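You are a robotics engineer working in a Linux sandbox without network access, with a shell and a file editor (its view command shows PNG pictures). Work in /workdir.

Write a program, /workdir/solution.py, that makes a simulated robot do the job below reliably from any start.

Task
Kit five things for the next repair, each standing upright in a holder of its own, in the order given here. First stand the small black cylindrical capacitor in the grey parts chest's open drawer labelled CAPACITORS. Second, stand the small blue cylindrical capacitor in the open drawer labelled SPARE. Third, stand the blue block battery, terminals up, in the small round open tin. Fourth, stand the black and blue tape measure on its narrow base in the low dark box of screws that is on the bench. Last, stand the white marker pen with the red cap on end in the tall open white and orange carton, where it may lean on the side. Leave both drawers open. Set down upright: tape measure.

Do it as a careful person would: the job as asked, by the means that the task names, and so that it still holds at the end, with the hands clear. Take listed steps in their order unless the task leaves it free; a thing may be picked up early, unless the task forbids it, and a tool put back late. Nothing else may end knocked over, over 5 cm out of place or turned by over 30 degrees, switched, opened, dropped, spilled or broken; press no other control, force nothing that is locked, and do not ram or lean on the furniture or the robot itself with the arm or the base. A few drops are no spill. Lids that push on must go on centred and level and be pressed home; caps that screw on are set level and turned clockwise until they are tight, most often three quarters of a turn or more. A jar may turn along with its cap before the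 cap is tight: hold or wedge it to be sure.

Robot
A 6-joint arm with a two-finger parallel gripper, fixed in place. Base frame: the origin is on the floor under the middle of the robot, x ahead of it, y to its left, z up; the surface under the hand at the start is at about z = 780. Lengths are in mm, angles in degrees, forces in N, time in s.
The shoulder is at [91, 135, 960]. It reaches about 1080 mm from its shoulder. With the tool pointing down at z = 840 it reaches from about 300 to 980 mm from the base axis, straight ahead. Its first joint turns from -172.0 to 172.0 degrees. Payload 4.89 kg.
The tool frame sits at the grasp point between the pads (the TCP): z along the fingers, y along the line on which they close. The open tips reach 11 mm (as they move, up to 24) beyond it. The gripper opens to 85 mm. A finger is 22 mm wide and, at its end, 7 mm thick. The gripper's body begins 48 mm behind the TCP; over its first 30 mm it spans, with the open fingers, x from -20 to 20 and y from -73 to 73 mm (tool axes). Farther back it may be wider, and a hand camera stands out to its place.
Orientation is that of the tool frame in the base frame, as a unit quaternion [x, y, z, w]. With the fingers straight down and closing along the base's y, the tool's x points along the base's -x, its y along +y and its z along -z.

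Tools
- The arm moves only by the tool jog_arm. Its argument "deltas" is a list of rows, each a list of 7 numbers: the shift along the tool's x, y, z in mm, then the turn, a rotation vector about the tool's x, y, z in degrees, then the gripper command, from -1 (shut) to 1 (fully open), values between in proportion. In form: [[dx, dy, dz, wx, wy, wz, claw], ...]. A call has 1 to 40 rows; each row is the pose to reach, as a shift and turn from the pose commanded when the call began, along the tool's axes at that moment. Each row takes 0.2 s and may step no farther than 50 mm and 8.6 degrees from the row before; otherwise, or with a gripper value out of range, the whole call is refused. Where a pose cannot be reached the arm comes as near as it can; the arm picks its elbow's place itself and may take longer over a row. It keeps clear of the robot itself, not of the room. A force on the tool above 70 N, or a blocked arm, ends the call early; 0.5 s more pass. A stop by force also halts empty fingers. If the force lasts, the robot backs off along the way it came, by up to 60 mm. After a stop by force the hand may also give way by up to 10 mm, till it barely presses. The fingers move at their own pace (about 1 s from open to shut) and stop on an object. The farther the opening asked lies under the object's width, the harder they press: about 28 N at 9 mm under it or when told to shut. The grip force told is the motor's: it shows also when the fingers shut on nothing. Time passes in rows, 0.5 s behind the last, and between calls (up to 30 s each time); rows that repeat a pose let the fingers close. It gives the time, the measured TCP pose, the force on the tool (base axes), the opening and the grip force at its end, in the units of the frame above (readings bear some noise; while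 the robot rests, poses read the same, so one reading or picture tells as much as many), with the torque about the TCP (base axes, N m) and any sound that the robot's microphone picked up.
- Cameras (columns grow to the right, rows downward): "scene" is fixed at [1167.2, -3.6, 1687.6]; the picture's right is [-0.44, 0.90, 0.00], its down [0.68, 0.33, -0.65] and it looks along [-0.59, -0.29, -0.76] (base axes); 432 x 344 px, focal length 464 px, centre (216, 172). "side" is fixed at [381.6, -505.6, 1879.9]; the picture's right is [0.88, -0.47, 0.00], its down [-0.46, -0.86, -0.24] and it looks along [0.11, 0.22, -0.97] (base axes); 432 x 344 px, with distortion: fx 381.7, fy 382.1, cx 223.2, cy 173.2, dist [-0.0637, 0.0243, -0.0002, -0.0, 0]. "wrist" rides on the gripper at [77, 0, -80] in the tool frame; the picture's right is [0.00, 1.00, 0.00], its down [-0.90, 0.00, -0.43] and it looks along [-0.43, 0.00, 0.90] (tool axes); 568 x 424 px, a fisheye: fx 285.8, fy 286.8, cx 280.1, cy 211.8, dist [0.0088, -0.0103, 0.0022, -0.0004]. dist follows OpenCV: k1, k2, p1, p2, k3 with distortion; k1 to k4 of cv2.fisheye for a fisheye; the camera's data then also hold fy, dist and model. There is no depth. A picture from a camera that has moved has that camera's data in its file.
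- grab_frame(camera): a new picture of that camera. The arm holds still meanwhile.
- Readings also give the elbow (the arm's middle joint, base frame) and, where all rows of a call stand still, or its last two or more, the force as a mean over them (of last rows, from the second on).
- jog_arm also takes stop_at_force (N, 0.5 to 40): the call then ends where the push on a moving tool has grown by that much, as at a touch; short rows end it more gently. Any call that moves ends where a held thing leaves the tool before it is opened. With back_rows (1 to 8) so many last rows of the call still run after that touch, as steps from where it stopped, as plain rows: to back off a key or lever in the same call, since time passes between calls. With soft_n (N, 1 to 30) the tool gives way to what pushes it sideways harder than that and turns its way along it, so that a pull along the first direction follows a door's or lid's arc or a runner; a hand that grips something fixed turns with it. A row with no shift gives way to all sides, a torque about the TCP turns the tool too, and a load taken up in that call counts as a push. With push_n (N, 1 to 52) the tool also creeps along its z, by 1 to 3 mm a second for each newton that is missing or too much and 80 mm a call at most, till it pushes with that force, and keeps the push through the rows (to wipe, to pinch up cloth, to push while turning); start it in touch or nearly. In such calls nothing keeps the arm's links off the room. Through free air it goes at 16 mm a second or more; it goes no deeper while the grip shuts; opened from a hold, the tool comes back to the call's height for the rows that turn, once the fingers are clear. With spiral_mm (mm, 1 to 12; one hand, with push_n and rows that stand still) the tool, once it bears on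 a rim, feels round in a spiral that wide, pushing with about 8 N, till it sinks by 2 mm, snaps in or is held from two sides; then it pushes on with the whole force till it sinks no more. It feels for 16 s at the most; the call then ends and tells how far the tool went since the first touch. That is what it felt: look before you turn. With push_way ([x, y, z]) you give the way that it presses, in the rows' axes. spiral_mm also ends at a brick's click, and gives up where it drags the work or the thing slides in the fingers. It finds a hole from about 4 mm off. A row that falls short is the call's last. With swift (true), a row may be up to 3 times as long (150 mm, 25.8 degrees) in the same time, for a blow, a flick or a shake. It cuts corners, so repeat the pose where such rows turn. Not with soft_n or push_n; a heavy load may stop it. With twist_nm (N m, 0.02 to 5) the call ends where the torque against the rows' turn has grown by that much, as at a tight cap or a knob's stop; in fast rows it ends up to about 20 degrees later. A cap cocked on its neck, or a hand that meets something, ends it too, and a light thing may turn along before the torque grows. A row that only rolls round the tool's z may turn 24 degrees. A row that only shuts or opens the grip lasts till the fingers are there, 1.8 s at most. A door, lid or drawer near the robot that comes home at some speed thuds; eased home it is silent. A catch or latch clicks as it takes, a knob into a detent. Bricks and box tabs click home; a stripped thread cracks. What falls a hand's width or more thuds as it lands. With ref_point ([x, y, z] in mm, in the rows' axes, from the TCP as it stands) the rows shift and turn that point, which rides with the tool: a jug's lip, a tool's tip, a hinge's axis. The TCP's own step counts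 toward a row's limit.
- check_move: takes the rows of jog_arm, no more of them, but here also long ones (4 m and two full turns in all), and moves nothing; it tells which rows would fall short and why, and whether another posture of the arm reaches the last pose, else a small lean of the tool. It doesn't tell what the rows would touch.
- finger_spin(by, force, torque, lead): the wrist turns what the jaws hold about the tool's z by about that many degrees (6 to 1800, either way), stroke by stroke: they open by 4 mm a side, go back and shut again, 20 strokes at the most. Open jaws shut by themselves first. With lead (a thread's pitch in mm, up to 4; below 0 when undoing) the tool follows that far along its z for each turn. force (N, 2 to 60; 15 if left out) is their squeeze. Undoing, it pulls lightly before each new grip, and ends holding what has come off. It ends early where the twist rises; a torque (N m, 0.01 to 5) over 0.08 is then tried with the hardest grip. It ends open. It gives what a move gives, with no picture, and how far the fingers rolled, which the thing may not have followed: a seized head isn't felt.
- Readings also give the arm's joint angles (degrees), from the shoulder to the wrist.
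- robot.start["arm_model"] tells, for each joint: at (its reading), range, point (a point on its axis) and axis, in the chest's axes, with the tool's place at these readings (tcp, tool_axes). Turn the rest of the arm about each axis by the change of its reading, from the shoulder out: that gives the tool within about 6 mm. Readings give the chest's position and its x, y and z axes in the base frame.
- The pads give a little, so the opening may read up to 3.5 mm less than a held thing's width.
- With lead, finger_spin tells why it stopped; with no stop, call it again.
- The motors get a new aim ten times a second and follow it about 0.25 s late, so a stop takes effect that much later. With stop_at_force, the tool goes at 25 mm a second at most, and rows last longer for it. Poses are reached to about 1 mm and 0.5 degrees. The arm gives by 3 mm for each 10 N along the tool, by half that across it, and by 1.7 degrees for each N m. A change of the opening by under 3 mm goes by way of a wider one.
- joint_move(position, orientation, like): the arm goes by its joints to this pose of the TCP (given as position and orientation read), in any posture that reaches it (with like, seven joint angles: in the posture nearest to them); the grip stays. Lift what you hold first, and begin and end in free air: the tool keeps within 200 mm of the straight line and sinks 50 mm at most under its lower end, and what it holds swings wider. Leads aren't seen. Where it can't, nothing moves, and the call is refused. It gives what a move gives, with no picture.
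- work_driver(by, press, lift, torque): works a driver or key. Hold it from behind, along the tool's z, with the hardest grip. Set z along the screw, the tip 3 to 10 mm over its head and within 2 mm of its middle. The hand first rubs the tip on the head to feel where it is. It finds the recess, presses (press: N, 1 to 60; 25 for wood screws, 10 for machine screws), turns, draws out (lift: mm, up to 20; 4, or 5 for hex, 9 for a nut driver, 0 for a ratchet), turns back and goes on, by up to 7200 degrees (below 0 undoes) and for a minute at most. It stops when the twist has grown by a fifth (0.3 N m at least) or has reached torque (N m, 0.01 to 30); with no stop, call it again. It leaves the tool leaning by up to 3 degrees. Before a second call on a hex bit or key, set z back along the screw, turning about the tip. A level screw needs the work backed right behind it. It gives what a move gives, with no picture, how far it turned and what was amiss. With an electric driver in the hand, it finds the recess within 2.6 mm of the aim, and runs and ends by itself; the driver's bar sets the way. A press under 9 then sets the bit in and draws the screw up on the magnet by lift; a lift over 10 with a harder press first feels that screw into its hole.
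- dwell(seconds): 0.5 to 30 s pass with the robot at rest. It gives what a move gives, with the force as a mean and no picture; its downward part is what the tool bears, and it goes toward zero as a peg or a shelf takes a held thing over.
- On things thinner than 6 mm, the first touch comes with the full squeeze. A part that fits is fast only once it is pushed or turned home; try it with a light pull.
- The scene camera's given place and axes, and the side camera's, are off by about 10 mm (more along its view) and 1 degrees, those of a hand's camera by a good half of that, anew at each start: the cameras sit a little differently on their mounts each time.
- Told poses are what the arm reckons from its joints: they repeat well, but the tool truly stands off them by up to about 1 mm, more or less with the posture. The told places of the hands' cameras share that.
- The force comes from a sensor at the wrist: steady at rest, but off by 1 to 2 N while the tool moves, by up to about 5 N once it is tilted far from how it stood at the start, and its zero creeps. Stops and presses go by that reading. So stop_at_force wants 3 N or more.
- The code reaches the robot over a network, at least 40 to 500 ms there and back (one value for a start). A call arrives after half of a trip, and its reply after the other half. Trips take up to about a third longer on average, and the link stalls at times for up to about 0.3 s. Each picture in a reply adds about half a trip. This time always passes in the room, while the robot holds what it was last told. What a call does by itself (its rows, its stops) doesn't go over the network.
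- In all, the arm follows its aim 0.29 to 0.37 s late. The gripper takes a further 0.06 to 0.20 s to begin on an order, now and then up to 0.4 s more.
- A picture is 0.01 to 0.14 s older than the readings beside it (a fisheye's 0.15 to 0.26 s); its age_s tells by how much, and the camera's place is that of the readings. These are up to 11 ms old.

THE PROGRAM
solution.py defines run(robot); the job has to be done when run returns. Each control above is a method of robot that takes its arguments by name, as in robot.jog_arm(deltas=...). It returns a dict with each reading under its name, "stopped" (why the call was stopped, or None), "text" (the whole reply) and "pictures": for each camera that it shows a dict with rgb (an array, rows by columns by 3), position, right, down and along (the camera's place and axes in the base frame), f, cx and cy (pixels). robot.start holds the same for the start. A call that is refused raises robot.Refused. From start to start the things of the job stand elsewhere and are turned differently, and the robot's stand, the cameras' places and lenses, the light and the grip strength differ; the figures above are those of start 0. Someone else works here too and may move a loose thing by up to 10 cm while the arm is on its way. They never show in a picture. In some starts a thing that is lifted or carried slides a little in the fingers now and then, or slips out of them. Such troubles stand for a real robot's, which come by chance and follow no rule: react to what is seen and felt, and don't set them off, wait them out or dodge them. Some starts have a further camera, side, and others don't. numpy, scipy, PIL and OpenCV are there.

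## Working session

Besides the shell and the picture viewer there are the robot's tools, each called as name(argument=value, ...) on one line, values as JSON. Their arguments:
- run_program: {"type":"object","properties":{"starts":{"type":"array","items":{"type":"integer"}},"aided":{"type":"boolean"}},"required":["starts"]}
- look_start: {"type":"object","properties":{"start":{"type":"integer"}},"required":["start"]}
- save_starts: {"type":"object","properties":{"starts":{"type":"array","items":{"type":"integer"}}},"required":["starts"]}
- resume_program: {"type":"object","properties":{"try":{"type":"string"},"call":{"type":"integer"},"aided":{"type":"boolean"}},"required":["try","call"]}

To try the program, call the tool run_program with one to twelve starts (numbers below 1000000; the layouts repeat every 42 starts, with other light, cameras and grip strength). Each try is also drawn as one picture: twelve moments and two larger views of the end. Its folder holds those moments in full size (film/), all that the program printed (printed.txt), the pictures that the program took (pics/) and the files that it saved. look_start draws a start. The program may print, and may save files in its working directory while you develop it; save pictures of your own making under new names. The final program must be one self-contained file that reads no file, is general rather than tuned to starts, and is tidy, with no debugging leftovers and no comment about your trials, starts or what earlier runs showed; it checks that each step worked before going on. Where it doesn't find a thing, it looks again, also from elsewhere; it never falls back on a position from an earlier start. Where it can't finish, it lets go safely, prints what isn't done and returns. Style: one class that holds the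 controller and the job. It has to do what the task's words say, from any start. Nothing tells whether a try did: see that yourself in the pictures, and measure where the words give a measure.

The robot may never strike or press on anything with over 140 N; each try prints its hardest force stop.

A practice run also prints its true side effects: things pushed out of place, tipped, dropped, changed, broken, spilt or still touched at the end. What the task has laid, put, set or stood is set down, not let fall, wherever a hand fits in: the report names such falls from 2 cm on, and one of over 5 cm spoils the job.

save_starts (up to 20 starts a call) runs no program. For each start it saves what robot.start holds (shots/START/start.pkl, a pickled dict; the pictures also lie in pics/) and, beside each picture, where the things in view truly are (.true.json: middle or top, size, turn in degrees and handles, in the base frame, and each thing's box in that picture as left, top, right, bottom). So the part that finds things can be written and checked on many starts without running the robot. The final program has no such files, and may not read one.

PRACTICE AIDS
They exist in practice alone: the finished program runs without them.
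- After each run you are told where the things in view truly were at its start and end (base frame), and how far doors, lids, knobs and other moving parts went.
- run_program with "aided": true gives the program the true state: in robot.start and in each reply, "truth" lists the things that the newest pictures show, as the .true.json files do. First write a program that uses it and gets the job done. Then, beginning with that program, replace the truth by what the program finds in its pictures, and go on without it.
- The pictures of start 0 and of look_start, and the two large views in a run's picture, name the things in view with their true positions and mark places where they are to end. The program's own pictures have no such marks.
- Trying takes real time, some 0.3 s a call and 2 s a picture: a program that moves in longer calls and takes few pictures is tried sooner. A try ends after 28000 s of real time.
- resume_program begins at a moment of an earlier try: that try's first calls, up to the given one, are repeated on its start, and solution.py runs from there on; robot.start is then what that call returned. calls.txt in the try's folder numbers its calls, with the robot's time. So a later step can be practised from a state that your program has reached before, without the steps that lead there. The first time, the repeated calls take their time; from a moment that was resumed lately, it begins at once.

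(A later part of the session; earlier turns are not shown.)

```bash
        points = [(i * x, j * y, z) for a, b in zip(finger, finger[1:]) for x, y, z in np.linspace(a, b, 4)
                  for i in (-1, 0, 1) for j in (-1, 1)]
        points += [(x, y, -60) for x in (-20, 0, 20) for y in range(-30, 31, 15)]
        points += [42 * self.heading(a) + z * UP for a in range(0, 360, 30) for z in range(-85, -290, -20)]
        points += [(x, y, z) for x in (-56, -38) for y in (-18, 0, 18) for z in (-58, -85, -112)]
        points += [(x, y, z) for x in (58, 80, 104) for y in (-18, 0, 18) for z in (-68, -90, -115)]
        return np.array(points, float)

    def burden(self):
        """Points on the hand and on what it holds."""
        return np.vstack([self.hand(self.load.width), self.load.cloud]) if self.load else self.hand(self.grip)

    def obstacles(self, skip=()):
        return [thing for thing in self.things.values()
                if not any(thing is other for other in skip) and not (self.load and thing is self.load.thing)]

    def gap(self, points, skip=()):
        return min((np.maximum(self.beside(thing, points), points[:, 2] - thing.place[2] - thing.size[2]).min()
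                    for thing in self.obstacles(skip)), default=99.0)

    def clear_height(self, start, goal):
        """The lowest height of the TCP at which the hand and its load pass over everything on a leg."""
        way, cloud = goal - start, self.burden()
        count = 2 + int(np.linalg.norm(way[:2]) / 20 + np.linalg.norm(way[3:]) / 10)
        points = np.vstack([cloud @ self.axes(pose).T + [*pose[:2], 0] for pose in np.linspace(start, goal, count)])
        ground = np.full(len(points), BENCH + (10 if self.load else 125))
        for thing in self.obstacles():
            over = self.beside(thing, points) < 15
            ground[over] = np.maximum(ground[over], thing.place[2] + thing.size[2])
        return (ground - points[:, 2]).max() + 20

    def route(self, *goals):
        """Poses that lead over all things from here through the goals, each leg no higher than it needs."""
        poses, start = [], self.pose
        for goal in goals:
            z = self.clear_height(start, goal)
            poses += [self.at_height(start, z), self.at_height(goal, z)]
            start = goal
        return poses

    def reachable(self, poses):
        between = [pose for a, b in zip(poses, poses[1:]) for pose in np.linspace(a, b, 4)[1:]]
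        return all(self.links(pose) is not None for pose in poses[:1] + between)

    def travel(self, goal):
        """Takes the empty hand over all things to a pose, or to above it where that lies lower."""
        start, end = self.route(goal)
        self.move(*([start] if start[2] > self.pose[2] else []), self.at_height(end, max(end[2], goal[2])))

    def choose(self, options, opening, skip=(), accept=None):
        """The cheapest option whose pose leaves room round the hand and lies within reach."""
        ranked = []
        for option in options:
            gap = self.gap(self.hand(opening(option)) @ self.axes(option.pose).T + option.pose[:3], skip)
            if gap > 1.5:
                ranked.append((option.cost - min(gap, 12), option))
        for _, option in sorted(ranked, key=lambda entry: entry[0]):
            joints = self.links(option.pose)
            if joints is None or self.links(self.at_height(option.pose, option.pose[2] + 150)) is None:
                continue
            wrist = np.vstack([np.linspace(joints[3], joints[4], 4), np.linspace(joints[4], joints[5], 3)])
            if self.gap(wrist) > 65 and (accept is None or accept(option)):
                return option
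        return None

    def yaws(self, point, step, phase=0.0):
        """The headings of the hand, a step apart, that the wrist can take at a point."""
        bearing = self.bearing(point)
        first = bearing - 180 + (phase - bearing + 180) % step
        return np.arange(first, bearing + 150, step)

    def room(self, points):
        """How far points on the bench lie from its edges and from anything on it."""
        cells = (self.local(points, self.bench.place)[..., :2] - self.bench.corner) / 4
        room = self.sample(self.bench.room, cells)
        return np.min([room] + [self.beside(thing, points) for thing in self.obstacles()], axis=0)

    def strip(self, cell):
        """A grid over the front strip of the bench, where the loose things are."""
        return self.grid(self.bench.place, (STRIP / 2 + 10, self.bench.length / 2), cell)

    def grid(self, place, half, cell):
        x, y = np.meshgrid(*(np.arange(-h, h + cell, cell) for h in half))
        return self.world(np.dstack([x, y, 0 * x]), place)

    # Pictures

    def shoot(self):
        picture = self.robot.grab_frame(camera='wrist')['pictures']['wrist']
        return picture, self.pose.copy(), self.reading['opening']

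    def look(self):
        return self.view(*self.shoot())

    def view(self, picture, pose, opening):
        """A picture with its camera, its colour cues against the bench's white, and a mask of the fingers."""
        left, _, right = np.linalg.svd(np.array([picture['right'], picture['down'], picture['along']]).T)
        told = left @ right
        view = Record(eye=picture['position'] + told @ self.mount[:3],
                      axes=told @ Rotation.from_rotvec(self.mount[3:], degrees=True).as_matrix(),
                      centre=np.array([picture['cx'], picture['cy']]), focal=np.array([picture['f'], picture['fy']]),
                      lens=[*picture['dist'][::-1], 1], grey=cv2.cvtColor(picture['rgb'], cv2.COLOR_RGB2GRAY))
        rgb = cv2.GaussianBlur(picture['rgb'].astype(np.float32), (0, 0), 0.6)
        least = rgb.min(2)
        low, high = np.percentile(least, [80, 97])
        red, green, blue = (rgb / rgb[(least >= low) & (least <= high)].mean(0)).transpose(2, 0, 1)
        view.ink = np.clip(1 - np.minimum(red, np.minimum(green, blue)), 0, 1)
        view.blue = np.clip(2.5 * (blue - red) / (blue + red + 0.15), 0, 1)
        view.red = np.clip(2 * (red - green) / (red + green + 0.15), 0, 1)
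        view.dark = np.clip(view.ink - view.red, 0, 1)
        rows, columns = np.indices(least.shape)
        view.seen = np.float32(np.hypot(columns - picture['cx'], rows - picture['cy']) < 1.04 * picture['f'])
        inner, tip = opening / 2, self.tip(opening)
        limbs = ([(13, inner - 1.5, tip + 2), (13, inner + 9, tip + 2), (15, inner - 1.5, tip - 50),
                  (16, inner + 33, tip - 48)],
                 [(18, inner + 8, tip - 36), (18, inner + 36, tip - 44), (22, 68, -75), (22, 0, -60)])
        hidden = [np.array([(i * x, side * y, z) for x, y, z in limb for i in (-1, 1)])
                  for limb in limbs for side in (-1, 1)]
        for corners in hidden + ([self.load.cloud] if self.load else []):
            points = np.linspace(corners[:, None], corners[None], 4).reshape(-1, 3) @ self.axes(pose).T + pose[:3]
            cv2.fillConvexPoly(view.seen, cv2.convexHull(np.int32(self.project(view, points))), 0)
        return view

    @staticmethod
    def project(view, points):
        ray = (points - view.eye) @ view.axes
        radius = np.hypot(ray[..., 0], ray[..., 1]) + 1e-9
        angle = np.arctan2(radius, ray[..., 2])
        scale = angle * np.polyval(view.lens, angle ** 2) / radius
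        return view.centre + view.focal * ray[..., :2] * scale[..., None]

    @staticmethod
    def rays(view, pixels):
        flat = (pixels - view.centre) / view.focal
        angle = radius = np.linalg.norm(flat, axis=1, keepdims=True) + 1e-9
        for _ in range(6):
            angle = radius / np.polyval(view.lens, angle ** 2)
        return np.hstack([flat / radius * np.sin(angle), np.cos(angle)])

    @staticmethod
    def sample(image, pixels):
        where = np.float32(pixels).reshape(-1, pixels.shape[-2], 2)
        return cv2.remap(image, where, None, cv2.INTER_LINEAR).reshape(pixels.shape[:-1])

    def least_ink(self, views, points):
        """The least ink that any view shows at the points; 1 where none sees them."""
        ink = np.ones(points.shape[:-1], np.float32)
        for view in views:
            pixels = self.project(view, points)
            ink = np.minimum(ink, np.where(self.sample(view.seen, pixels) > 0.99, self.sample(view.ink, pixels), 1))
        return ink

    def calibrate(self, views):
        """Finds how the camera sits on its mount, so that the rays to matching features meet."""
        sift, matcher, features = cv2.SIFT_create(contrastThreshold=0.02), cv2.BFMatcher(), []
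        for view in views:
            keys, codes = sift.detectAndCompute(view.grey, cv2.erode(np.uint8(view.seen), np.ones((25, 25), np.uint8)))
            features.append((self.rays(view, np.array([key.pt for key in keys])), codes))
        pairs = [(i, j, features[i][0][best.queryIdx], features[j][0][best.trainIdx])
                 for i in range(len(views)) for j in range(i) if np.linalg.norm(views[i].eye - views[j].eye) > 30
                 for best, second in matcher.knnMatch(features[i][1], features[j][1], k=2)
                 if best.distance < 0.75 * second.distance]
        if len(pairs) < 100:
            raise RuntimeError('the pictures have too little in common to set up the camera')
        first, second, rays1, rays2 = map(np.array, zip(*pairs))
        eyes, axes = np.array([view.eye for view in views]), np.array([view.axes for view in views])

        def misses(unknown):
            jitter = unknown[6:].reshape(-1, 6)
            eye = eyes + axes @ unknown[:3] + jitter[:, :3]
            turn = axes @ Rotation.from_rotvec(unknown[3:6] + jitter[:, 3:], degrees=True).as_matrix()
            base = eye[second] - eye[first]
            ray1, ray2 = np.einsum('nij,nj->ni', turn[first], rays1), np.einsum('nij,nj->ni', turn[second], rays2)
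            normal1, normal2 = np.cross(base, ray1), np.cross(base, ray2)
            return views[0].focal[0] * (normal1 * ray2).sum(1) / np.sqrt((normal1 ** 2 + normal2 ** 2).sum(1))

        spread = np.r_[7, 7, 10, [0.7] * 3, np.tile([0.5] * 3 + [0.17] * 3, len(views))]
        unknown = np.zeros(len(spread))
        for scale in (6, 4, 2, 1, 0.6, 0.5, 0.5):
            miss = misses(unknown)
            weight = (np.abs(miss) < 5 * scale) / np.hypot(scale, miss)
            slope = np.array([(misses(unknown + step) - miss) * weight / 1e-3 for step in 1e-3 * np.eye(len(spread))])
            unknown -= np.linalg.solve(slope @ slope.T + np.diag(spread ** -2.0),
                                       slope @ (miss * weight) + unknown / spread ** 2)
        self.mount += unknown[:6]

    # Finding things by their outlines

    def outline(self, view, points):
        """Points round the silhouette of a convex part that the view sees, their pixels and outward normals."""
        ray = (points - view.eye) @ view.axes
        if ray[:, 2].min() < 10:
            return None
        corners = cv2.convexHull(np.float32(ray[:, :2] / ray[:, 2:]), returnPoints=False).ravel()
        ring = points[np.r_[corners, corners[0]]]
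        run = np.r_[0, np.cumsum(np.linalg.norm(np.diff(self.project(view, ring), axis=0), axis=1))]
        stops = (np.arange(48) + 0.5) / 48 * run[-1]
        rim, ahead = (np.stack([np.interp(at, run, column) for column in ring.T], 1) for at in (stops, stops + 0.05))
        pixels = self.project(view, rim)
        along = self.project(view, ahead) - pixels
        normals = along[:, ::-1] * [1, -1] / (np.linalg.norm(along, axis=1, keepdims=True) + 1e-9)
        seen = self.sample(view.seen, pixels) > 0.99
        if seen.sum() < 12:
            return None
        return Record(view=view, points=rim[seen], pixels=pixels[seen], normals=normals[seen], middle=pixels.mean(0))

    def outlines(self, views, parts):
        return [line for view in views for part in parts if (line := self.outline(view, part))]

    def contrast(self, line, reach):
        """The fall of ink outward across an outline, at half-pixel offsets from it, and the ink outside."""
        offsets = np.arange(-reach - 1.5, reach + 1.6, 0.5)[:, None]
        ink = self.sample(line.view.ink, line.pixels[:, None] + line.normals[:, None] * offsets)
        outside = (ink[:, 4:-2] + ink[:, 5:-1] + ink[:, 6:]) / 3
        return (ink[:, :-6] + ink[:, 1:-5] + ink[:, 2:-4]) / 3 - outside, outside

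    def fit(self, thing, views, spans=(5, 2, 0.6)):
        """Shifts and turns a thing until its outlines lie on the edges in the views."""
        swing = 0 if thing.round else 115 / np.linalg.norm(thing.size[:2])
        reach = 24
        for span in spans:
            lines = self.outlines(views, [self.world(part, thing.place) for part in thing.shape.parts])
            if not lines:
                return
            edges = np.clip(np.vstack([self.contrast(line, reach)[0] for line in lines]), -0.1, 0.4)
            slopes = np.vstack([np.stack([
                ((self.project(line.view, line.points + nudge) - line.pixels) * line.normals).sum(1)
                for nudge in ([1, 0, 0], [0, 1, 0], np.cross(np.radians(UP), line.points - thing.place[:3]))], 1)
                for line in lines])
            steps = np.linspace(-span, span, 9)
            changes = np.array(np.meshgrid(steps, steps, np.unique(steps * swing))).reshape(3, -1)
            columns = np.clip(2 * (slopes @ changes + reach), 0, 4 * reach)
            where = np.dstack([columns, np.indices(columns.shape)[0]])
            thing.place[[0, 1, 3]] += changes[:, self.sample(edges, where).mean(0).argmax()]

    def likeness(self, views, parts, tones):
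        """From 0 to 1: the share of the parts' outlines that lies on edges, less for each wrong colour."""
        shares, factor = [], 1.0
        for part in parts:
            lines = self.outlines(views, [part])
            if not lines:
                return 0.0
            colours = []
            for line in lines:
                fall, outside = self.contrast(line, 1)
                shares += list(np.clip((fall / (0.16 * np.clip(1.1 - outside, 0.45, 1))).max(1), -0.3, 1))
                inside = line.middle + np.vstack([(line.pixels - line.middle) * k for k in (0.3, 0.55, 0.8)])
                colours.append([self.sample(cue, inside) for cue in (line.view.dark, line.view.blue, line.view.red)])
            colour = np.hstack(colours).mean(1)
            factor = min(factor, 1 - np.abs(colour - np.clip(colour, *tones.T)).sum() / 0.25)
        return max(np.mean(shares), 0) * max(factor, 0)

    def score(self, thing, views):
        return self.likeness(views, [self.world(part, thing.place) for part in thing.shape.parts], thing.shape.tones)

    def proposals(self, shape, views, points, allowed):
        """The places on a 2 mm grid where edges and colour, seen from above, best match a shape."""
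        cue = ('dark', 'blue', 'red')[np.argmax(shape.tones[:, 0] * [1, 2, 2])]
        fields = []
        for level in shape.levels:
            total = np.zeros((4, *points.shape[:2]), np.float32)
            for view in views:
                pixels = self.project(view, points + level * UP)
                down, across = np.gradient(cv2.GaussianBlur(self.sample(view.ink, pixels), (0, 0), 0.7))
                norm = np.hypot(down, across) + 0.07
                seen = self.sample(view.seen, pixels) > 0.99
                total += np.array([across / norm, down / norm, self.sample(getattr(view, cue), pixels), seen]) * seen
            fields.append(total[:3] / np.maximum(total[3], 1))
        half = int(np.linalg.norm(shape.size[:2]) / 4) + 3
        best, turns = np.zeros(allowed.shape, np.float32), np.zeros(allowed.shape)
        for turn in range(0, shape.period or 1, 6):
            edge, tones = 0, []
            for level, field in zip(shape.levels, fields):
                for part in shape.parts:
                    section = self.world(part[np.abs(part[:, 2] - level) < 0.5], [0, 0, 0, turn])[:, :2]
                    mask = np.zeros((2 * half + 1,) * 2, np.float32)
                    cv2.fillConvexPoly(mask, cv2.convexHull(np.int32(8 * section + 16 * half)), 1, shift=4)
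                    down, across = np.gradient(mask)
                    edge += (cv2.filter2D(field[0], -1, across) + cv2.filter2D(field[1], -1, down)
                             ) / np.hypot(down, across).sum()
                    tones.append(cv2.filter2D(field[2], -1, mask / mask.sum()))
            match = edge * np.minimum(np.mean(tones, axis=0), 0.45) * allowed
            turns[match > best] = turn
            best = np.maximum(best, match)
        way = points[0, 1] - points[0, 0]
        places = []
        while len(places) < 12 and best.max() > 0:
            cell = np.unravel_index(best.argmax(), best.shape)
            places.append(np.r_[points[cell], math.degrees(math.atan2(way[1], way[0])) + turns[cell]])
            cv2.circle(best, (int(cell[1]), int(cell[0])), 5, 0, -1)
        return places

    def sightings(self, name, rests, views, points, skip=()):
        """Places on a grid, off the known things, where a thing may be, with their scores, the best first."""
        allowed = np.ones(points.shape[:2], bool)
        for other in self.obstacles(skip):
            if other.shape:
                allowed &= (self.beside(other, points) > 3) | (abs(other.place[2] - points[0, 0, 2]) > 20)
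        found = []
        for rest in rests:
            for place in self.proposals(self.shapes[name][rest], views, points, allowed):
                thing = self.thing(name, rest, place)
                self.fit(thing, views)
                thing.score = self.score(thing, views)
                found.append(thing)
        return sorted(found, key=lambda thing: -thing.score)

    def around(self, point, radius):
        return self.grid(np.r_[point[:3], self.bench.place[3]], (radius, radius), 2)

    def confirm(self, thing, views):
        """Refines a thing's place in new views, and tells whether it is still there."""
        same = self.thing(thing.name, thing.rest, thing.place)
        self.fit(same, views, (4, 1.5, 0.5))
        score = self.score(same, views)
        rivals = self.sightings(thing.name, [thing.rest], views, self.around(thing.place, 110), [thing])
        if score < 0.45 or (rivals and rivals[0].score > score + 0.12):
            return False
        thing.place = same.place
        return True

    def shows(self, view, points, cue):
        """The share of a convex part's silhouette that has a clear colour."""
        mask = np.zeros_like(view.seen)
        cv2.fillConvexPoly(mask, cv2.convexHull(np.int32(self.project(view, points))), 1)
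        mask *= view.seen
        return (mask * (getattr(view, cue) > 0.4)).sum() / (mask.sum() + 1)

    # The survey

    def find_bench(self, views):
        """Finds the straight edge of the white bench top that faces the robot."""
        points = self.grid([550, 0, BENCH, 0], (500, 800), 4)
        white = cv2.morphologyEx(np.uint8(self.least_ink(views, points) < 0.3), cv2.MORPH_OPEN, np.ones((7, 7), np.uint8))
        _, labels, stats, _ = cv2.connectedComponentsWithStats(white)
        if stats[1:, cv2.CC_STAT_AREA].max(initial=0) < 3000:
            raise RuntimeError('no bench in sight')
        top = points[labels == 1 + stats[1:, cv2.CC_STAT_AREA].argmax()]

        def edge_length(yaw):
            depth = top @ self.heading(yaw)
            return (depth < depth.min() + 16).sum() * (depth.min() > 150)

        yaw = max(np.arange(-100, 100, 0.5), key=edge_length)
        depth, along, _ = self.local(top, np.array([0, 0, 0, yaw])).T
        front = depth.min()
        first, last = along.min() - 10, min(along.max() + 10, math.sqrt(950 ** 2 - front ** 2))
        middle = self.world([front + STRIP / 2, (first + last) / 2, BENCH], [0, 0, 0, yaw])
        self.bench = Record(place=np.r_[middle, yaw], length=last - first)

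    def station(self, along, depth, height, turn, tilt, roll=0):
        """A pose over the bench, by the distances from its right end and from its front edge."""
        point = self.world([depth - STRIP / 2, along - self.bench.length / 2, height], self.bench.place)
        return np.r_[point, self.bench.place[3] + turn, tilt, roll]

    def sweep(self, shift=0):
        """Pictures of the whole front strip, from many sides."""
        shots = []
        alongs = np.linspace(self.bench.length - 280, 110, len(STATIONS))
        for along, station in zip(alongs, np.roll(STATIONS, shift, axis=0)):
            pose = self.station(along, *station)
            if self.links(pose) is not None:
                self.travel(pose)
                shots.append(self.shoot())
        return shots

    def survey(self):
        """Finds the bench, sets up the camera, and finds the drawers, the things and their holders."""
        shots = [(self.robot.start['pictures']['wrist'], self.pose.copy(), self.reading['opening'])]
        self.move(self.pose + [0, 0, 0, 0, -25, 0])
        shots.append(self.shoot())
        self.find_bench([self.view(*shot) for shot in shots])
        shots += self.sweep()
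        back = []
        for along, depth, tilt in ((110, 400, 10), (250, 430, 5)):
            self.travel(self.station(along, depth, 270, 0, tilt))
            back.append(self.shoot())
        self.calibrate([self.view(*shot) for shot in shots + back])
        views = [self.view(*shot) for shot in shots + back]
        for along in np.arange(390, self.bench.length, 140):
            if self.find_drawers(views[len(shots):]):
                break
            pose = self.station(along, 400, 280, 0, 10)
            if self.links(pose) is None:
                break
            self.travel(pose)
            views.append(self.look())
        if 'SPARE' not in self.things:
            raise RuntimeError('the two open drawers were not found')
        free = np.uint8(self.least_ink(views, self.strip(4)) < 0.35)
        self.bench.room = 4 * cv2.distanceTransform(np.pad(free, 1), cv2.DIST_L2, 5)[1:-1, 1:-1]
        self.bench.corner = self.local(self.strip(4)[0, 0], self.bench.place)[:2]
        missing = self.find_loose(views[:len(shots)])
        if missing:
            missing = self.find_loose([self.view(*shot) for shot in self.sweep(3)])
        if missing:
            raise RuntimeError('not found: ' + ', '.join(missing))

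    def find_loose(self, views):
        """Gives each loose thing its best free sighting, the surest first, and names those still missing."""
        names = [name for step in STEPS for name in step if name not in self.things]
        found = [thing for name in names
                 for thing in self.sightings(name, ['side' if name == 'marker' else 'up'], views, self.strip(2))]
        for thing in sorted(found, key=lambda thing: -thing.score):
            apart = all(self.beside(other, thing.place[:3]) > 3 and self.beside(thing, other.place[:3]) > 3
                        for other in self.obstacles() if other.shape)
            if thing.score > 0.6 and thing.name not in self.things and apart:
                self.things[thing.name] = thing
        return [name for name in names if name not in self.things]

    def find_drawers(self, views):
        """Finds the chest's top and the knobs that stand out from it, and reads the labels over them."""
        inward = self.bench.place[3]
        under = np.mean([view.eye for view in views[-2:]], axis=0) + 300 * self.heading(inward)
        chests = self.sightings('chest', ['up'], views[-2:], self.around(np.r_[under[:2], BENCH], 260))
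        if not chests or chests[0].score < 0.35:
            return False
        chest = chests[0]
        yaw = chest.place[3] = inward + self.wrap(chest.place[3] - inward, 180)
        front = np.r_[self.world([-200, 0, 0], chest.place), yaw]
        knobs = []
        for knob in self.sightings('knob', ['up'], views[-2:], self.grid(front, (40, 130), 2)):
            if knob.score > 0.5 and all(np.linalg.norm(knob.place[:2] - other.place[:2]) > 70 for other in knobs):
                knobs.append(knob)
        if len(knobs) < 2:
            return False
        places = [np.r_[self.world([66, 0, 0], np.r_[knob.place[:3], yaw]), yaw] for knob in knobs[:2]]
        short, long = sorted(places, key=lambda place: self.word_length(views[-2:], place))
        self.things.update(SPARE=self.fixture(short, (140, 88, 161)), CAPACITORS=self.fixture(long, (140, 88, 161)),
                           chest=self.fixture(chest.place, chest.size))
        for side in (-1, 1):
            behind = np.r_[self.world([-30, side * 680, 0], chest.place), yaw]
            self.things['back of the bench', side] = self.fixture(behind, (440, 1000, 230))
        return True

    def word_length(self, views, drawer):
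        """The length of the word on a drawer's label, as a multiple of its height."""
        view = min(views, key=lambda view: abs(self.local(view.eye, drawer)[1]))
        across, up = np.meshgrid(np.arange(-34, 34, 0.5), np.arange(142, 158, 0.5))
        label = self.sample(view.ink, self.project(view, self.world(np.dstack([0 * up - 50, across, up]), drawer)))
        strokes = label - cv2.morphologyEx(label, cv2.MORPH_OPEN, np.ones((1, 15), np.uint8))
        moments = cv2.moments(np.float32(strokes > 0.35 * np.percentile(strokes, 99)))
        return math.sqrt(moments['mu20'] / (moments['mu02'] + 1e-9))

    # Looking again

    def look_round(self, point, yaws):
        """Views of a point on the bench with the camera on the given headings, as far as the arm reaches."""
        views = []
        for yaw in yaws:
            poses = [np.r_[point[:2] - back * self.heading(yaw)[:2], point[2] + 190, yaw, tilt, 0]
                     for back, tilt in ((50, 0), (0, 0), (100, 15), (-40, -20))]
            poses = [self.at_height(pose, max(pose[2], self.clear_height(pose, pose))) for pose in poses]
            pose = next((pose for pose in poses if self.links(pose) is not None), None)
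            if pose is not None:
                self.travel(pose)
                views.append(self.look())
        return views

    def seek(self, thing):
        """Finds a thing anew: first round its last place, then all over the bench."""
        rests = [rest for rest, shape in self.shapes[thing.name].items() if shape.levels]
        near = np.r_[thing.place[:2], BENCH]
        if not self.load:
            self.grip = 85.0
        yaws = self.bearing(near) + np.array([-110, -15, 80])
        views = self.look_round(near, yaws if self.pose[3] < yaws[1] else yaws[::-1])
        found = self.sightings(thing.name, rests, views, self.around(near, 170), [thing])
        if not found or found[0].score < 0.7:
            views += [self.view(*shot) for shot in self.sweep()]
            found = (self.sightings(thing.name, rests, views, self.around(near, 260), [thing])
                     + self.sightings(thing.name, rests, views, self.strip(2), [thing]))
        best = max(found, key=lambda sighting: sighting.score, default=None)
        if best is None or best.score < 0.55:
            raise RuntimeError(f'the {thing.name} is nowhere to be seen')
        vars(thing).update(vars(best))
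        if thing.rest != 'up' and thing.name != 'marker':
            self.face_top(thing, rests)

    def face_top(self, thing, rests):
        """Looks at a fallen thing from both ends and turns its heading toward its top."""
        views = self.look_round(thing.place, self.yaws(thing.place, 90, thing.place[3]))
        found = self.sightings(thing.name, rests, views, self.around(thing.place, 40), [thing])
        if found:
            vars(thing).update(vars(found[0]))

    # Grasping

    def grasps(self, thing, plain=False):
        """Ways to take a thing: those from which it can be stood up, or if plain any from above."""
        length, width, height = thing.size
        ways = []
        if thing.rest == 'up' or plain:
            depth = GRIP_HEIGHT[thing.name] if thing.rest == 'up' else max(3, height - 20)
            tilt = 0 if plain else self.drawer_tilt(thing)
            for yaw in self.yaws(thing.place, 10 if thing.round else 90 if plain else 180, thing.place[3]):
                span = width if abs(self.wrap(yaw - thing.place[3], 180)) < 45 else length
                if span < 75 and (span == width or thing.rest == 'up'):
                    ways.append(([0, 0, depth + tilt / 5], yaw, tilt, span, 0))
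        else:
            marker = thing.name == 'marker'
            for yaw in self.yaws(thing.place, 180 if marker else 360, thing.place[3]):
                end = math.copysign(1, math.cos(math.radians(yaw - thing.place[3])))
                along = 49 if marker else max(10, length / 2.6) - length / 2
                for tilt, cost in ((-45, 0), (-38, 2), (-52, 2)) if marker else ((-52, 0), (-57, 1)):
                    lift = 2 + 11 * math.sin(math.radians(-tilt))
                    ways.append(([end * along, 0, lift], yaw, tilt, width, cost))
        options = []
        for aim, yaw, tilt, span, cost in ways:
            for spare, tight in ((20, 0), (10, 5)):
                option = Record(aim=aim, turn=yaw - thing.place[3], tilt=tilt, width=span, opening=min(span + spare, 85),
                                cost=cost + tight + abs(yaw - self.bench.place[3]) / 60, leaning=tilt < -20)
                option.pose = self.grasp_pose(thing, option)
                options.append(option)
        return self.choose(options, lambda option: option.opening, [thing])

    def grasp_pose(self, thing, grasp):
        pose = np.r_[self.world(grasp.aim, thing.place), thing.place[3] + grasp.turn, grasp.tilt, 0]
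        pose[:3] -= self.axes(pose)[:, 2] * self.tip(grasp.width)
        return pose

    def drawer_tilt(self, thing):
        """The least outward tilt with which the hand reaches over a thing's holder, if that is a drawer."""
        drawer = self.things[dict(STEPS)[thing.name]]
        if drawer.shape:
            return 0
        spot = self.world([-8, 0, 215], drawer.place)
        for tilt in range(0, 30, 5):
            if self.links(np.r_[spot, drawer.place[3], tilt, 0]) is not None:
                return tilt
        raise RuntimeError('the drawer is out of reach')

    def pick(self, thing, grasp):
        """Takes hold of a thing, checking on the way down that it and its neighbours are where they were."""
        self.grip = grasp.opening
        self.travel(grasp.pose)
        views = [self.look()]
        if not self.confirm(thing, views):
            raise InterruptedError(f'the {thing.name} is not where it was')
        pose = self.grasp_pose(thing, grasp)
        self.move(self.at_height(pose, self.pose[2]))
        if self.creep(pose[2] + 50):
            raise InterruptedError('something is in the way of the hand')
        self.move(self.pose)
        views.append(self.look())
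        if not self.confirm(thing, views[1:]):
            raise InterruptedError(f'the {thing.name} is not where it was')
        self.fit(thing, views, (1.5, 0.5))
        pose = self.grasp_pose(thing, grasp)
        self.move(self.at_height(pose, self.pose[2]))
        if self.creep(pose[2]):
            if self.pose[2] > pose[2] + 5:
                raise InterruptedError('something is in the way of the fingers')
            self.move(self.at_height(self.pose, self.pose[2] + 1.5))
        self.set_grip(0)
        if not -5 < self.reading['opening'] - grasp.width < 5:
            self.set_grip(grasp.opening)
            raise InterruptedError(f'the fingers did not close on the {thing.name}')
        length, width, height = thing.size
        body = np.linspace(self.block(0, width, 0, height) - [length / 2, 0, 0],
                           self.block(0, width, 0, height) + [length / 2, 0, 0], 2 + int(length / 20)).reshape(-1, 3)
        end = math.copysign(length / 2, -grasp.aim[0] if thing.name == 'marker' else -1)
        points = (self.world([[0, 0, 0], [end, 0, height / 2], *body], thing.place) - self.pose[:3]) @ self.axes(self.pose)
        points[:, 1] -= points[0, 1]
        self.load = Record(thing=thing, grasp=grasp, width=self.reading['opening'], underside=points[0], foot=points[1],
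                           cloud=np.unique(points[2:], axis=0))
        self.move(self.at_height(self.pose, self.pose[2] + 25), pace=0.3)

    # Setting down

    def placing(self, spot, yaw, raised, cost=0.0):
        """The option that sets the load on a spot, either as it was found or raised onto its foot."""
        load = self.load
        pose = np.r_[spot[:3], yaw, load.grasp.tilt + 90 * raised, 0]
        pose[:3] -= self.axes(pose) @ (load.foot if raised else load.underside)
        return Record(pose=pose, spot=np.array(spot[:3]), cost=cost + abs(yaw - self.pose[3]) / 60)

    def carry(self, goal):
        """Takes the load to above a pose, low and as far as may be over empty bench, turning it on the way."""
        stops = np.vstack([self.strip(30).reshape(-1, 3)[:, :2], self.pose[:2], goal[:2]])
        costs = 0
        for end, weight in ((self.pose[:2], 1.0), (goal[:2], 1.5)):
            line = np.insert(np.linspace(stops, end, 16, axis=1), 2, BENCH, axis=2)
            risk = np.exp(-np.maximum(self.room(line), 0) / 30)
            costs = costs + weight * np.linalg.norm(stops - end, axis=1) * (0.12 + risk.mean(1)) + 100 * risk[:, 0]
        for stop in stops[np.argsort(costs)]:
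            poses = self.route(np.r_[stop, self.pose[2:]], np.r_[stop, goal[2:]], goal)
            if self.reachable(poses):
                self.move(*poses, pace=0.6)
                return
        raise RuntimeError(f'there is no way to carry the {self.load.thing.name}')

    def lower(self, option, rest, spare):
        """Feels the load down onto its spot, lets go and draws the hand up."""
        load, z = self.load, option.pose[2]
        self.move(self.at_height(option.pose, self.pose[2]))
        touched = self.creep(z + 14, 5, 5) or self.creep(z - 8, 1.2, 4)
        if not touched or self.pose[2] > z + 18:
            raise InterruptedError(f'the {load.thing.name} did not come down on its place')
        self.load = None
        vars(load.thing).update(vars(self.thing(load.thing.name, rest, np.r_[option.spot, self.pose[3] - load.grasp.turn])))
        self.set_grip(load.grasp.width + spare)
        low = self.pose[2]
        if self.creep(low + 30):
            self.creep(low)
            self.set_grip(load.grasp.width + spare / 2)
            if self.creep(low + 30):
                raise RuntimeError('the fingers are caught')
        self.move(self.at_height(self.pose, low + 75), pace=0.4)

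    def put_down(self, raised, accept=None):
        """Sets the load on a free spot of the bench, as it was found or raised onto its foot."""
        spots = self.strip(40).reshape(-1, 3)
        costs = np.linalg.norm(spots[:, :2] - self.pose[:2], axis=1) / 50 - np.minimum(self.room(spots), 90) / 5
        roomy = self.room(spots) > self.load.thing.size[0] / 2 + 15
        options = [self.placing(spots[i], yaw, raised, costs[i])
                   for i in np.argsort(costs + 99 * ~roomy)[:min(roomy.sum(), 20)] for yaw in self.yaws(spots[i], 30)]
        option = self.choose(options, lambda _: self.load.width + 20, accept=accept)
        if option is None:
            raise RuntimeError('there is no free spot on the bench')
        self.carry(option.pose)
        self.lower(option, 'up' if raised else self.load.thing.rest, 14)

    def handy(self, option):
        """Whether the load, set down by an option, can be taken from there for the job."""
        load = self.load
        return self.grasps(self.thing(load.thing.name, load.thing.rest,
                                      np.r_[option.spot, option.pose[3] - load.grasp.turn])) is not None

    def put_in(self, holder):
        """Stands the load in its holder."""
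        load = self.load
        if holder.shape:
            floor = [0, 0, 2.5]
            yaws = self.yaws(holder.place, holder.shape.period or 10, holder.place[3])
        else:
            floor, yaws = [-8, 0, DRAWER_FLOOR], [holder.place[3]]
        option = self.choose([self.placing(self.world(floor, holder.place), yaw, load.grasp.leaning) for yaw in yaws],
                             lambda _: load.width + 6, [holder] if holder.shape else list(self.things.values()))
        if option is None:
            raise RuntimeError('the hand has no room at the holder')
        self.carry(option.pose)
        if holder.shape:
            before = holder.place[3]
            if not self.confirm(holder, [self.look()]):
                self.seek(holder)
                raise InterruptedError(f'the {holder.name} is not where it was')
            option = self.placing(self.world(floor, holder.place), option.pose[3] + holder.place[3] - before,
                                  load.grasp.leaning)
        self.lower(option, 'up', 5 if load.thing.name == 'battery' else 7)

    def stands(self, thing):
        """Looks whether a thing stands where it was set down."""
        for yaw in (0, 25):
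            self.grip = 85.0 if yaw else self.grip
            self.travel(self.pose + [0, 0, 0, yaw, 0, 0] if self.links(self.pose + [0, 0, 0, yaw, 0, 0]) is not None
                        else self.pose - [0, 0, 0, yaw, 0, 0])
            view = self.look()
            if thing.name in TELLTALE:
                cue, least = TELLTALE[thing.name]
                if self.shows(view, self.world(thing.shape.parts[0], thing.place), cue) > least:
                    return True
            else:
                found = self.sightings(thing.name, ['up', 'side'], [view], self.around(thing.place, 30), [thing])
                if found and found[0].rest == 'up' and found[0].score > 0.45:
                    return True
        return False

    # The job

    def stow(self, thing, holder):
        """One step of the job: gets a thing to stand in its holder, from wherever it is."""
        known = True
        for _ in range(12):
            try:
                if not self.load:
                    if not known:
                        self.seek(thing)
                    known = False
                    grasp = self.grasps(thing)
                    handy = grasp is not None
                    grasp = grasp or self.grasps(thing, plain=True)
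                    if grasp is None:
                        raise RuntimeError(f'the hand has no room at the {thing.name}')
                    self.pick(thing, grasp)
                if not handy:
                    self.put_down(False, self.handy)
                elif grasp.leaning and thing.name != 'marker':
                    self.put_down(True)
                else:
                    self.put_in(holder)
                    if self.stands(thing):
                        return
            except InterruptedError as trouble:
                print(f'Trying again: {trouble}.')
                self.creep(self.pose[2] + 30, force=20)
        raise RuntimeError(f'the {thing.name} would not go in')

    def withdraw(self):
        """Sets down whatever is still in the hand and takes the hand clear."""
        for _ in range(3):
            try:
                if self.load:
                    self.put_down(False)
                self.travel(self.pose)
                return
            except (InterruptedError, RuntimeError, self.robot.Refused) as trouble:
                print(f'While withdrawing: {trouble}.')

    def run(self):
        left = list(STEPS)
        try:
            self.survey()
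            while left:
                self.stow(*(self.things[name] for name in left[0]))
                print('Done: {} in {}.'.format(*left.pop(0)))
        except (InterruptedError, RuntimeError, self.robot.Refused) as trouble:
            print(f'Stopped: {trouble}. Not done: ' + '; '.join(f'{thing} in {holder}' for thing, holder in left) + '.')
        self.withdraw()


def run(robot):
    Kitter(robot).run()
E
cat > src/tail.py <<'E'


# ---- development tail ----
import pickle, sys, time, traceback
np.set_printoptions(suppress=True, precision=1, linewidth=190)
DROP = {}
#CONFIG


class Dev(Kitter):
    def __init__(self, robot):
        self.log, self.true, self.seen_true, self.carries = [], {}, {}, {}
        super().__init__(robot)
        self.note(robot.start)
        self.keep(robot.start['pictures']['wrist'], 'start')
        self.drop = dict(DROP)

    def note(self, r):
        if 'truth' not in r: return
        names = {'block battery': 'battery', 'small tin': 'tin', 'tape measure': 'tape measure', 'box of wood screws': 'screw box', 'marker pen': 'marker', 'light bulb box': 'carton', 'capacitors drawer': 'CAPACITORS', 'spare drawer': 'SPARE'}
        self.raw = r['truth']
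        caps = [x for x in r['truth'] if x['name'] == 'capacitor']
        if len(caps) == 2: self.true['black capacitor'], self.true['blue capacitor'] = caps
        elif caps:
            k = [n for n in ('black capacitor', 'blue capacitor') if n in self.true]
            same = [n for n in k if self.true[n]['centre'] == caps[0]['centre']]
            if k and not same and getattr(self, 'current', '') in k: self.true[self.current] = caps[0]
        for x in r['truth']:
            if x['name'] in names and ('centre' in x or 'top' in x): self.true[names[x['name']]] = x

    def keep(self, p, tag):
        p = dict(p); p['rgb'] = cv2.imencode('.png', p['rgb'])[1]
        self.log.append(dict(tag=tag, pic=p, pose=self.pose.copy(), opening=self.reading['opening'], true=dict(self.true), t=self.reading['time_s'], cloud=self.load.cloud if self.load else None, current=getattr(self, 'current', ''),
                             things={k: (getattr(t, 'rest', None), t.place.copy(), t.size) for k, t in self.things.items()}))

    def err(self, name):
        t, x = self.things.get(name), self.true.get(name)
        if t is None or x is None: return ''
        c = np.array(x.get('centre', x.get('top')))
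        per = t.shape.period if t.shape else 90
        return 'ERR %s %.1f tilt %s' % (t.place[:2] - c[:2], self.wrap(t.place[3] - x['yaw'], per) if per else 0, x.get('tilt'))

    def shoot(self):
        r = self.robot.grab_frame(camera='wrist')
        self.note(r)
        tag = '/'.join(f.name for f in traceback.extract_stack()[-4:-1] if f.name not in ('look', '<listcomp>'))
        self.keep(r['pictures']['wrist'], tag)
        print('  PIC', len(self.log) - 1, tag)
        return r['pictures']['wrist'], self.pose.copy(), self.reading['opening']

    def send(self, poses, **kw):
        try:
            return super().send(poses, **kw)
        finally:
            r = self.reading; self.note(r)
            print('    t%.1f' % r['time_s'], sys._getframe(2).f_code.co_name, sys._getframe(1).f_code.co_name, self.pose, 'off', (self.pose - poses[-1])[:3], 'F', r['ft_force'], 'w', r['opening'], (r['stopped'] or '')[:50], [l for l in r['text'].split('\n') if 'hear' in l] or '')

    def sightings(self, name, rests, views, points, skip=()):
        f = super().sightings(name, rests, views, points, skip)
        u = []
        for t in f:
            if all(np.linalg.norm(t.place[:2] - o.place[:2]) > 5 or t.rest != o.rest for o in u): u.append(t)
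        print('  SEE', name, len(views), ' | '.join('%s %s %.2f' % (t.rest, t.place[[0, 1, 3]].round(), t.score) for t in u[:3]))
        return f

    def confirm(self, thing, views):
        old = thing.place.copy()
        ok = super().confirm(thing, views)
        print('  CONFIRM', thing.name, ok, '%.2f' % self.score(thing, views), 'by', (thing.place - old)[[0, 1, 3]], self.err(thing.name))
        return ok

    def shows(self, view, points, cue):
        s = super().shows(view, points, cue); print('  SHOWS', cue, '%.3f' % s); return s

    def word_length(self, views, drawer):
        s = super().word_length(views, drawer); print('  WORD', drawer, '%.2f' % s); return s

    def survey(self):
        super().survey()
        print('BENCH', self.bench.place, self.bench.length, 'MOUNT', self.mount)
        for k, t in self.things.items(): print('THING', k, t.place, '%.2f' % getattr(t, 'score', 0), self.err(k))

    def seek(self, thing):
        super().seek(thing)
        print('SOUGHT', thing.name, thing.rest, thing.place, '%.2f' % thing.score, self.err(thing.name), self.true.get(thing.name, ''))

    def pick(self, thing, grasp):
        print('PICK', thing.name, thing.rest, grasp.pose, grasp.opening, 'gap %.1f' % self.gap(self.hand(grasp.opening) @ self.axes(grasp.pose).T + grasp.pose[:3], [thing]))
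        super().pick(thing, grasp)

    def carry(self, goal):
        name = self.load.thing.name
        super().carry(goal) if name not in self.drop else self.practice(goal, name)

    def practice(self, goal, name):
        height, tilt, roll = self.drop.pop(name)
        spots = self.strip(40).reshape(-1, 3)
        s = spots[np.argmax(np.minimum(self.room(spots), 100) - np.linalg.norm(spots[:, :2] - self.pose[:2], axis=1) / 20)]
        super().carry(np.r_[s[:2], self.pose[2:]])
        self.move(np.r_[s[:2], BENCH + height, self.pose[3], self.pose[4] + tilt, roll])
        print('PRACTICE DROP', name)
        load, self.load = self.load, None
        self.set_grip(85)
        self.move(np.r_[s[:2], BENCH + 200, self.pose[3], 0, 0])
        load.thing.place[:2] = s[:2]
        raise InterruptedError('practice drop')

    def lower(self, option, rest, spare):
        print('LOWER', self.load.thing.name, option.pose)
        super().lower(option, rest, spare)

    def stow(self, thing, holder):
        self.current = thing.name
        super().stow(thing, holder)
        print('TRUE', self.true.get(thing.name, ''))


def run(robot):
    job = Dev(robot)
    try:
        job.run()
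    except Exception:
        traceback.print_exc(file=sys.stdout)
    finally:
        pickle.dump(dict(log=job.log, mount=job.mount, bench=job.bench and vars(job.bench), start={k: v for k, v in robot.start.items() if k != 'pictures'}), open('log2.pkl', 'wb'))
        print('cpu', time.process_time())
        print('.' * 2500)
E
cat > build.sh <<'E'
#!/bin/bash
# ./build.sh [python config line]  -> development build;  ./build.sh final -> the program alone
cd /workdir
if [ "$1" = final ]; then cp src/core.py solution.py; else cat src/core.py src/tail.py | sed "s/^#CONFIG/$1/" > solution.py; fi
python3 -m py_compile solution.py && wc -l solution.py
E
chmod +x build.sh; ./build.sh
cat > t5.py <<'E'
import sys; sys.path.insert(0,'src')
from core import *
import pickle,time,glob
from data import load
np.set_printoptions(suppress=True, precision=1, linewidth=190)
for d in sorted(pickle.load(open('cal.pkl','rb'))):
    s=int(d.split('start')[1]);L=load(d)
    k=Kitter(Record(start=pickle.load(open(f'shots/{s}/start.pkl','rb'))))
    t0=time.time()
    shots=[(e['pic'],e['pose'],e['opening']) for e in L[:9]]
    k.find_bench([k.view(*x) for x in shots[:1]+shots[6:7]])
    k.calibrate([k.view(*x) for x in shots]);views=[k.view(*x) for x in shots]
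    dr=L[8]['drawers'];o=k.sightings
    def sg(*a):
        f=o(*a)
        if a[0] in('chest','knob'): print('   ',a[0],[(t.place[[0,1,3]].round().tolist(),round(float(t.score),2)) for t in f[:4]])
        return f
    k.sightings=sg
    ok=k.find_drawers(views[7:])
    print(d,k.bench,k.mount,ok)
    if ok: print('   ',k.things['SPARE'].place[:2]-dr['spare drawer'][:2],k.things['CAPACITORS'].place[:2]-dr['capacitors drawer'][:2],[round(k.word_length(views[7:],k.things[n].place),1) for n in('SPARE','CAPACITORS')],k.things['SPARE'].place[3])
    print('   ',k.find_loose(views[:7]),' '.join('%s %.2f %.1f;'%(n[:5],t.score,np.hypot(*(t.place[:2]-L[6]['true'][n]['centre'][:2]))) for n,t in k.things.items() if t.shape),round(time.time()-t0))
E
python3 t5.py
```

```text
1087 solution.py
    chest [([788.0, -700.0, -45.0], 0.55), ([709.0, -632.0, -45.0], 0.39), ([713.0, -628.0, -45.0], 0.35), ([745.0, -522.0, -43.0], 0.3)]
    knob [([718.0, -492.0, 115.0], 0.75), ([721.0, -497.0, 65.0], 0.72), ([583.0, -627.0, 102.0], 0.68), ([587.0, -629.0, 24.0], 0.67)]
runs/004_start0 namespace(place=array([ 675.2, -130.2,  780. ,  -45. ]), length=np.float64(957.6249226822841)) [ 0.4 -0.9  8.7  0.1 -0.7  0.1] True
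    [ 0.8 -0.9] [ 0.9 -1.4] [4.1, 8.2] -44.56712998259097
    [] tin 1.00 0.8; batte 0.97 1.1; marke 0.96 2.1; tape  0.93 1.0; black 0.90 0.7; screw 0.90 1.7; carto 0.88 2.5; blue  0.85 1.0; 8
    chest [([682.0, -731.0, -45.0], 0.59), ([638.0, -556.0, -45.0], 0.39), ([602.0, -667.0, -45.0], 0.36), ([704.0, -488.0, -43.0], 0.34)]
    knob [([611.0, -527.0, -10.0], 0.77), ([612.0, -533.0, 85.0], 0.76), ([477.0, -661.0, 103.0], 0.7), ([481.0, -664.0, 28.0], 0.65)]
runs/004_start1 namespace(place=array([ 535.3, -202.7,  780. ,  -45.5]), length=np.float64(863.5796603098631)) [-1.7  2.6  6.2  0.3  0.3 -0.2] True
    [ 0.5 -0.5] [-0.4 -1.1] [4.5, 9.4] -44.80740797214389
    [] tin 0.98 0.7; screw 0.98 1.5; marke 0.97 0.4; blue  0.93 1.3; tape  0.90 1.5; batte 0.84 1.1; carto 0.83 1.8; black 0.81 0.6; 8
    chest [([787.0, -767.0, -46.0], 0.48), ([707.0, -701.0, -45.0], 0.38), ([799.0, -701.0, 45.0], 0.37), ([808.0, -692.0, 45.0], 0.34)]
    knob [([585.0, -698.0, 28.0], 0.74), ([716.0, -560.0, -30.0], 0.73), ([581.0, -695.0, 96.0], 0.71), ([716.0, -563.0, 64.0], 0.7)]
runs/004_start5 namespace(place=array([ 686.8, -194.7,  780. ,  -45. ]), length=np.float64(979.0909629275427)) [-1.2 -5.1 11.4  0.6 -0.6 -0.1] True
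    [ 1.6 -1.9] [-2.2  0.3] [4.6, 7.7] -45.8657400348215
    ['black capacitor'] tin 0.99 2.2; batte 0.98 1.8; blue  0.95 2.8; screw 0.95 0.9; tape  0.93 1.9; carto 0.89 2.2; marke 0.86 1.8; 8
    chest [([790.0, -695.0, -44.0], 0.49), ([802.0, -630.0, 46.0], 0.48), ([709.0, -630.0, -45.0], 0.42), ([727.0, -612.0, -45.0], 0.39)]
    knob [([718.0, -490.0, -25.0], 0.81), ([719.0, -496.0, 88.0], 0.71), ([583.0, -625.0, -14.0], 0.7), ([587.0, -628.0, 27.0], 0.68)]
runs/005_start10 namespace(place=array([ 563.7, -245.7,  780. ,  -45. ]), length=np.float64(630.9402589451771)) [ -0.1  -6.6 -17.4   0.1  -0.2   0.1] True
    [1.4 0.8] [1.2 1.2] [4.2, 8.9] -43.87453795473468
    ['marker'] tin 0.96 0.8; black 0.93 0.8; carto 0.92 1.4; blue  0.92 0.9; screw 0.91 0.3; batte 0.85 0.5; tape  0.82 2.1; 6
    chest [([788.0, -697.0, -45.0], 0.53), ([852.0, -408.0, -42.0], 0.41), ([746.0, -521.0, -45.0], 0.37), ([709.0, -630.0, -45.0], 0.35)]
    knob [([718.0, -493.0, 70.0], 0.75), ([717.0, -491.0, 86.0], 0.72), ([583.0, -625.0, 106.0], 0.68), ([702.0, -548.0, 129.0], 0.61)]
runs/005_start2 namespace(place=array([ 666.2, -125.2,  780. ,  -44.5]), length=np.float64(979.0834105974601)) [-0.1  3.7  8.1 -0.2  0.4  0.1] True
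    [1.2 0.9] [ 0.8 -2.1] [4.4, 8.8] -44.500000000000966
    ['tape measure', 'marker'] black 1.00 0.9; tin 0.99 2.8; batte 0.97 0.4; screw 0.96 0.8; blue  0.96 1.8; carto 0.95 1.4; 8
    chest [([720.0, -698.0, -45.0], 0.44), ([783.0, -409.0, -43.0], 0.41), ([642.0, -719.0, 45.0], 0.37), ([638.0, -632.0, -45.0], 0.37)]
    knob [([512.0, -626.0, 103.0], 0.74), ([647.0, -491.0, 113.0], 0.73), ([650.0, -496.0, 61.0], 0.71), ([517.0, -628.0, -1.0], 0.63)]
runs/005_start3 namespace(place=array([ 583.7, -149.7,  780. ,  -45. ]), length=np.float64(913.7829714197961)) [ 1.3  2.2  5.7 -0.2  0.2 -0. ] True
    [-0.8 -0.8] [ 0.5 -0.8] [3.9, 9.7] -45.00000000000115
    [] black 0.99 1.2; batte 0.97 0.7; tin 0.90 0.3; marke 0.89 2.8; carto 0.87 1.4; tape  0.84 1.0; screw 0.84 0.3; blue  0.77 2.0; 8
    chest [([719.0, -697.0, -45.0], 0.55), ([742.0, -451.0, -44.0], 0.39), ([638.0, -632.0, -45.0], 0.37), ([685.0, -533.0, -45.0], 0.34)]
    knob [([649.0, -498.0, 87.0], 0.78), ([647.0, -492.0, -32.0], 0.78), ([513.0, -627.0, 3.0], 0.7), ([517.0, -629.0, 28.0], 0.64)]
runs/005_start4 namespace(place=array([ 493.4, -233.9,  780. ,  -45.5]), length=np.float64(692.162881905361)) [-1.3  1.8 -7.  -0.1 -0.3  0.4] True
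    [ 0.9 -1.1] [ 2.5 -7.7] [4.2, 7.8] -44.63425996517984
    ['marker'] tin 1.00 2.2; batte 0.96 1.8; blue  0.95 1.0; screw 0.95 0.7; carto 0.94 1.2; black 0.92 1.8; tape  0.82 0.4; 7
    chest [([789.0, -697.0, -44.0], 0.49), ([709.0, -631.0, -45.0], 0.39), ([666.0, -766.0, 44.0], 0.38), ([717.0, -623.0, -45.0], 0.35)]
    knob [([718.0, -490.0, -6.0], 0.79), ([721.0, -494.0, 61.0], 0.78), ([587.0, -627.0, 28.0], 0.71), ([666.0, -567.0, 66.0], 0.47)]
runs/005_start6 namespace(place=array([ 668.7, -121.2,  780. ,  -45.5]), length=np.float64(957.2493236164435)) [-2.9 -1.3 -1.3 -0.7 -0.4 -0.3] True
    [ 5.3 -1.3] [1.1 0.9] [4.1, 8.2] -44.253334349858875
    [] blue  1.00 1.1; tin 0.99 1.6; screw 0.98 0.9; marke 0.98 1.0; black 0.92 0.9; batte 0.87 0.4; carto 0.84 2.2; tape  0.74 0.6; 8
    chest [([716.0, -696.0, -44.0], 0.59), ([729.0, -632.0, 45.0], 0.46), ([735.0, -625.0, 45.0], 0.41), ([636.0, -631.0, -45.0], 0.4)]
    knob [([645.0, -491.0, -22.0], 0.75), ([645.0, -493.0, 67.0], 0.72), ([515.0, -628.0, 29.0], 0.69), ([511.0, -625.0, 104.0], 0.68)]
runs/005_start7 namespace(place=array([ 625.3, -102.7,  780. ,  -45.5]), length=np.float64(1028.7890239012727)) [ 2.2 -2.   4.9  0.5 -0.3 -0. ] True
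    [ 3.4 -1.9] [-0.4  0.1] [5.8, 8.6] -44.201389947769655
    [] tin 1.00 0.3; blue  0.94 0.7; tape  0.93 0.7; screw 0.92 1.9; black 0.92 1.1; marke 0.89 2.9; carto 0.89 2.4; batte 0.88 1.5; 8
    chest [([751.0, -730.0, -45.0], 0.5), ([767.0, -666.0, 47.0], 0.42), ([671.0, -666.0, -45.0], 0.38), ([707.0, -555.0, -44.0], 0.35)]
    knob [([680.0, -528.0, 67.0], 0.76), ([680.0, -528.0, 66.0], 0.76), ([550.0, -663.0, 28.0], 0.7), ([548.0, -660.0, 23.0], 0.68)]
runs/005_start8 namespace(place=array([ 583.8, -221.3,  780. ,  -46.5]), length=np.float64(808.9347918526082)) [-1.6 -2.2 -1.  -0.2  0.5 -0.2] True
    [ 2.7 -2.5] [-1.8 -2.3] [4.9, 8.7] -44.768519930358536
    [] black 1.00 1.0; tin 0.97 1.3; carto 0.93 2.5; tape  0.92 1.4; blue  0.87 1.6; screw 0.87 1.9; marke 0.83 2.3; batte 0.79 1.2; 7
    chest [([753.0, -734.0, -45.0], 0.49), ([766.0, -668.0, 45.0], 0.41), ([673.0, -668.0, -45.0], 0.41), ([765.0, -668.0, 45.0], 0.4)]
    knob [([682.0, -529.0, 69.0], 0.74), ([682.0, -527.0, 107.0], 0.74), ([551.0, -665.0, 26.0], 0.67), ([547.0, -662.0, 101.0], 0.67)]
runs/005_start9 namespace(place=array([ 660.6, -151. ,  780. ,  -44.5]), length=np.float64(1010.8811161989547)) [-3.4 -3.7  3.4  0.4  0.2  0.2] True
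    [ 3.5 -4.2] [-0.3 -3.8] [4.7, 8.2] -44.93287001741115
    [] tin 1.00 1.2; blue  0.97 2.3; screw 0.94 1.1; tape  0.92 1.3; marke 0.89 2.8; carto 0.88 0.8; batte 0.84 1.2; black 0.77 1.1; 8
```

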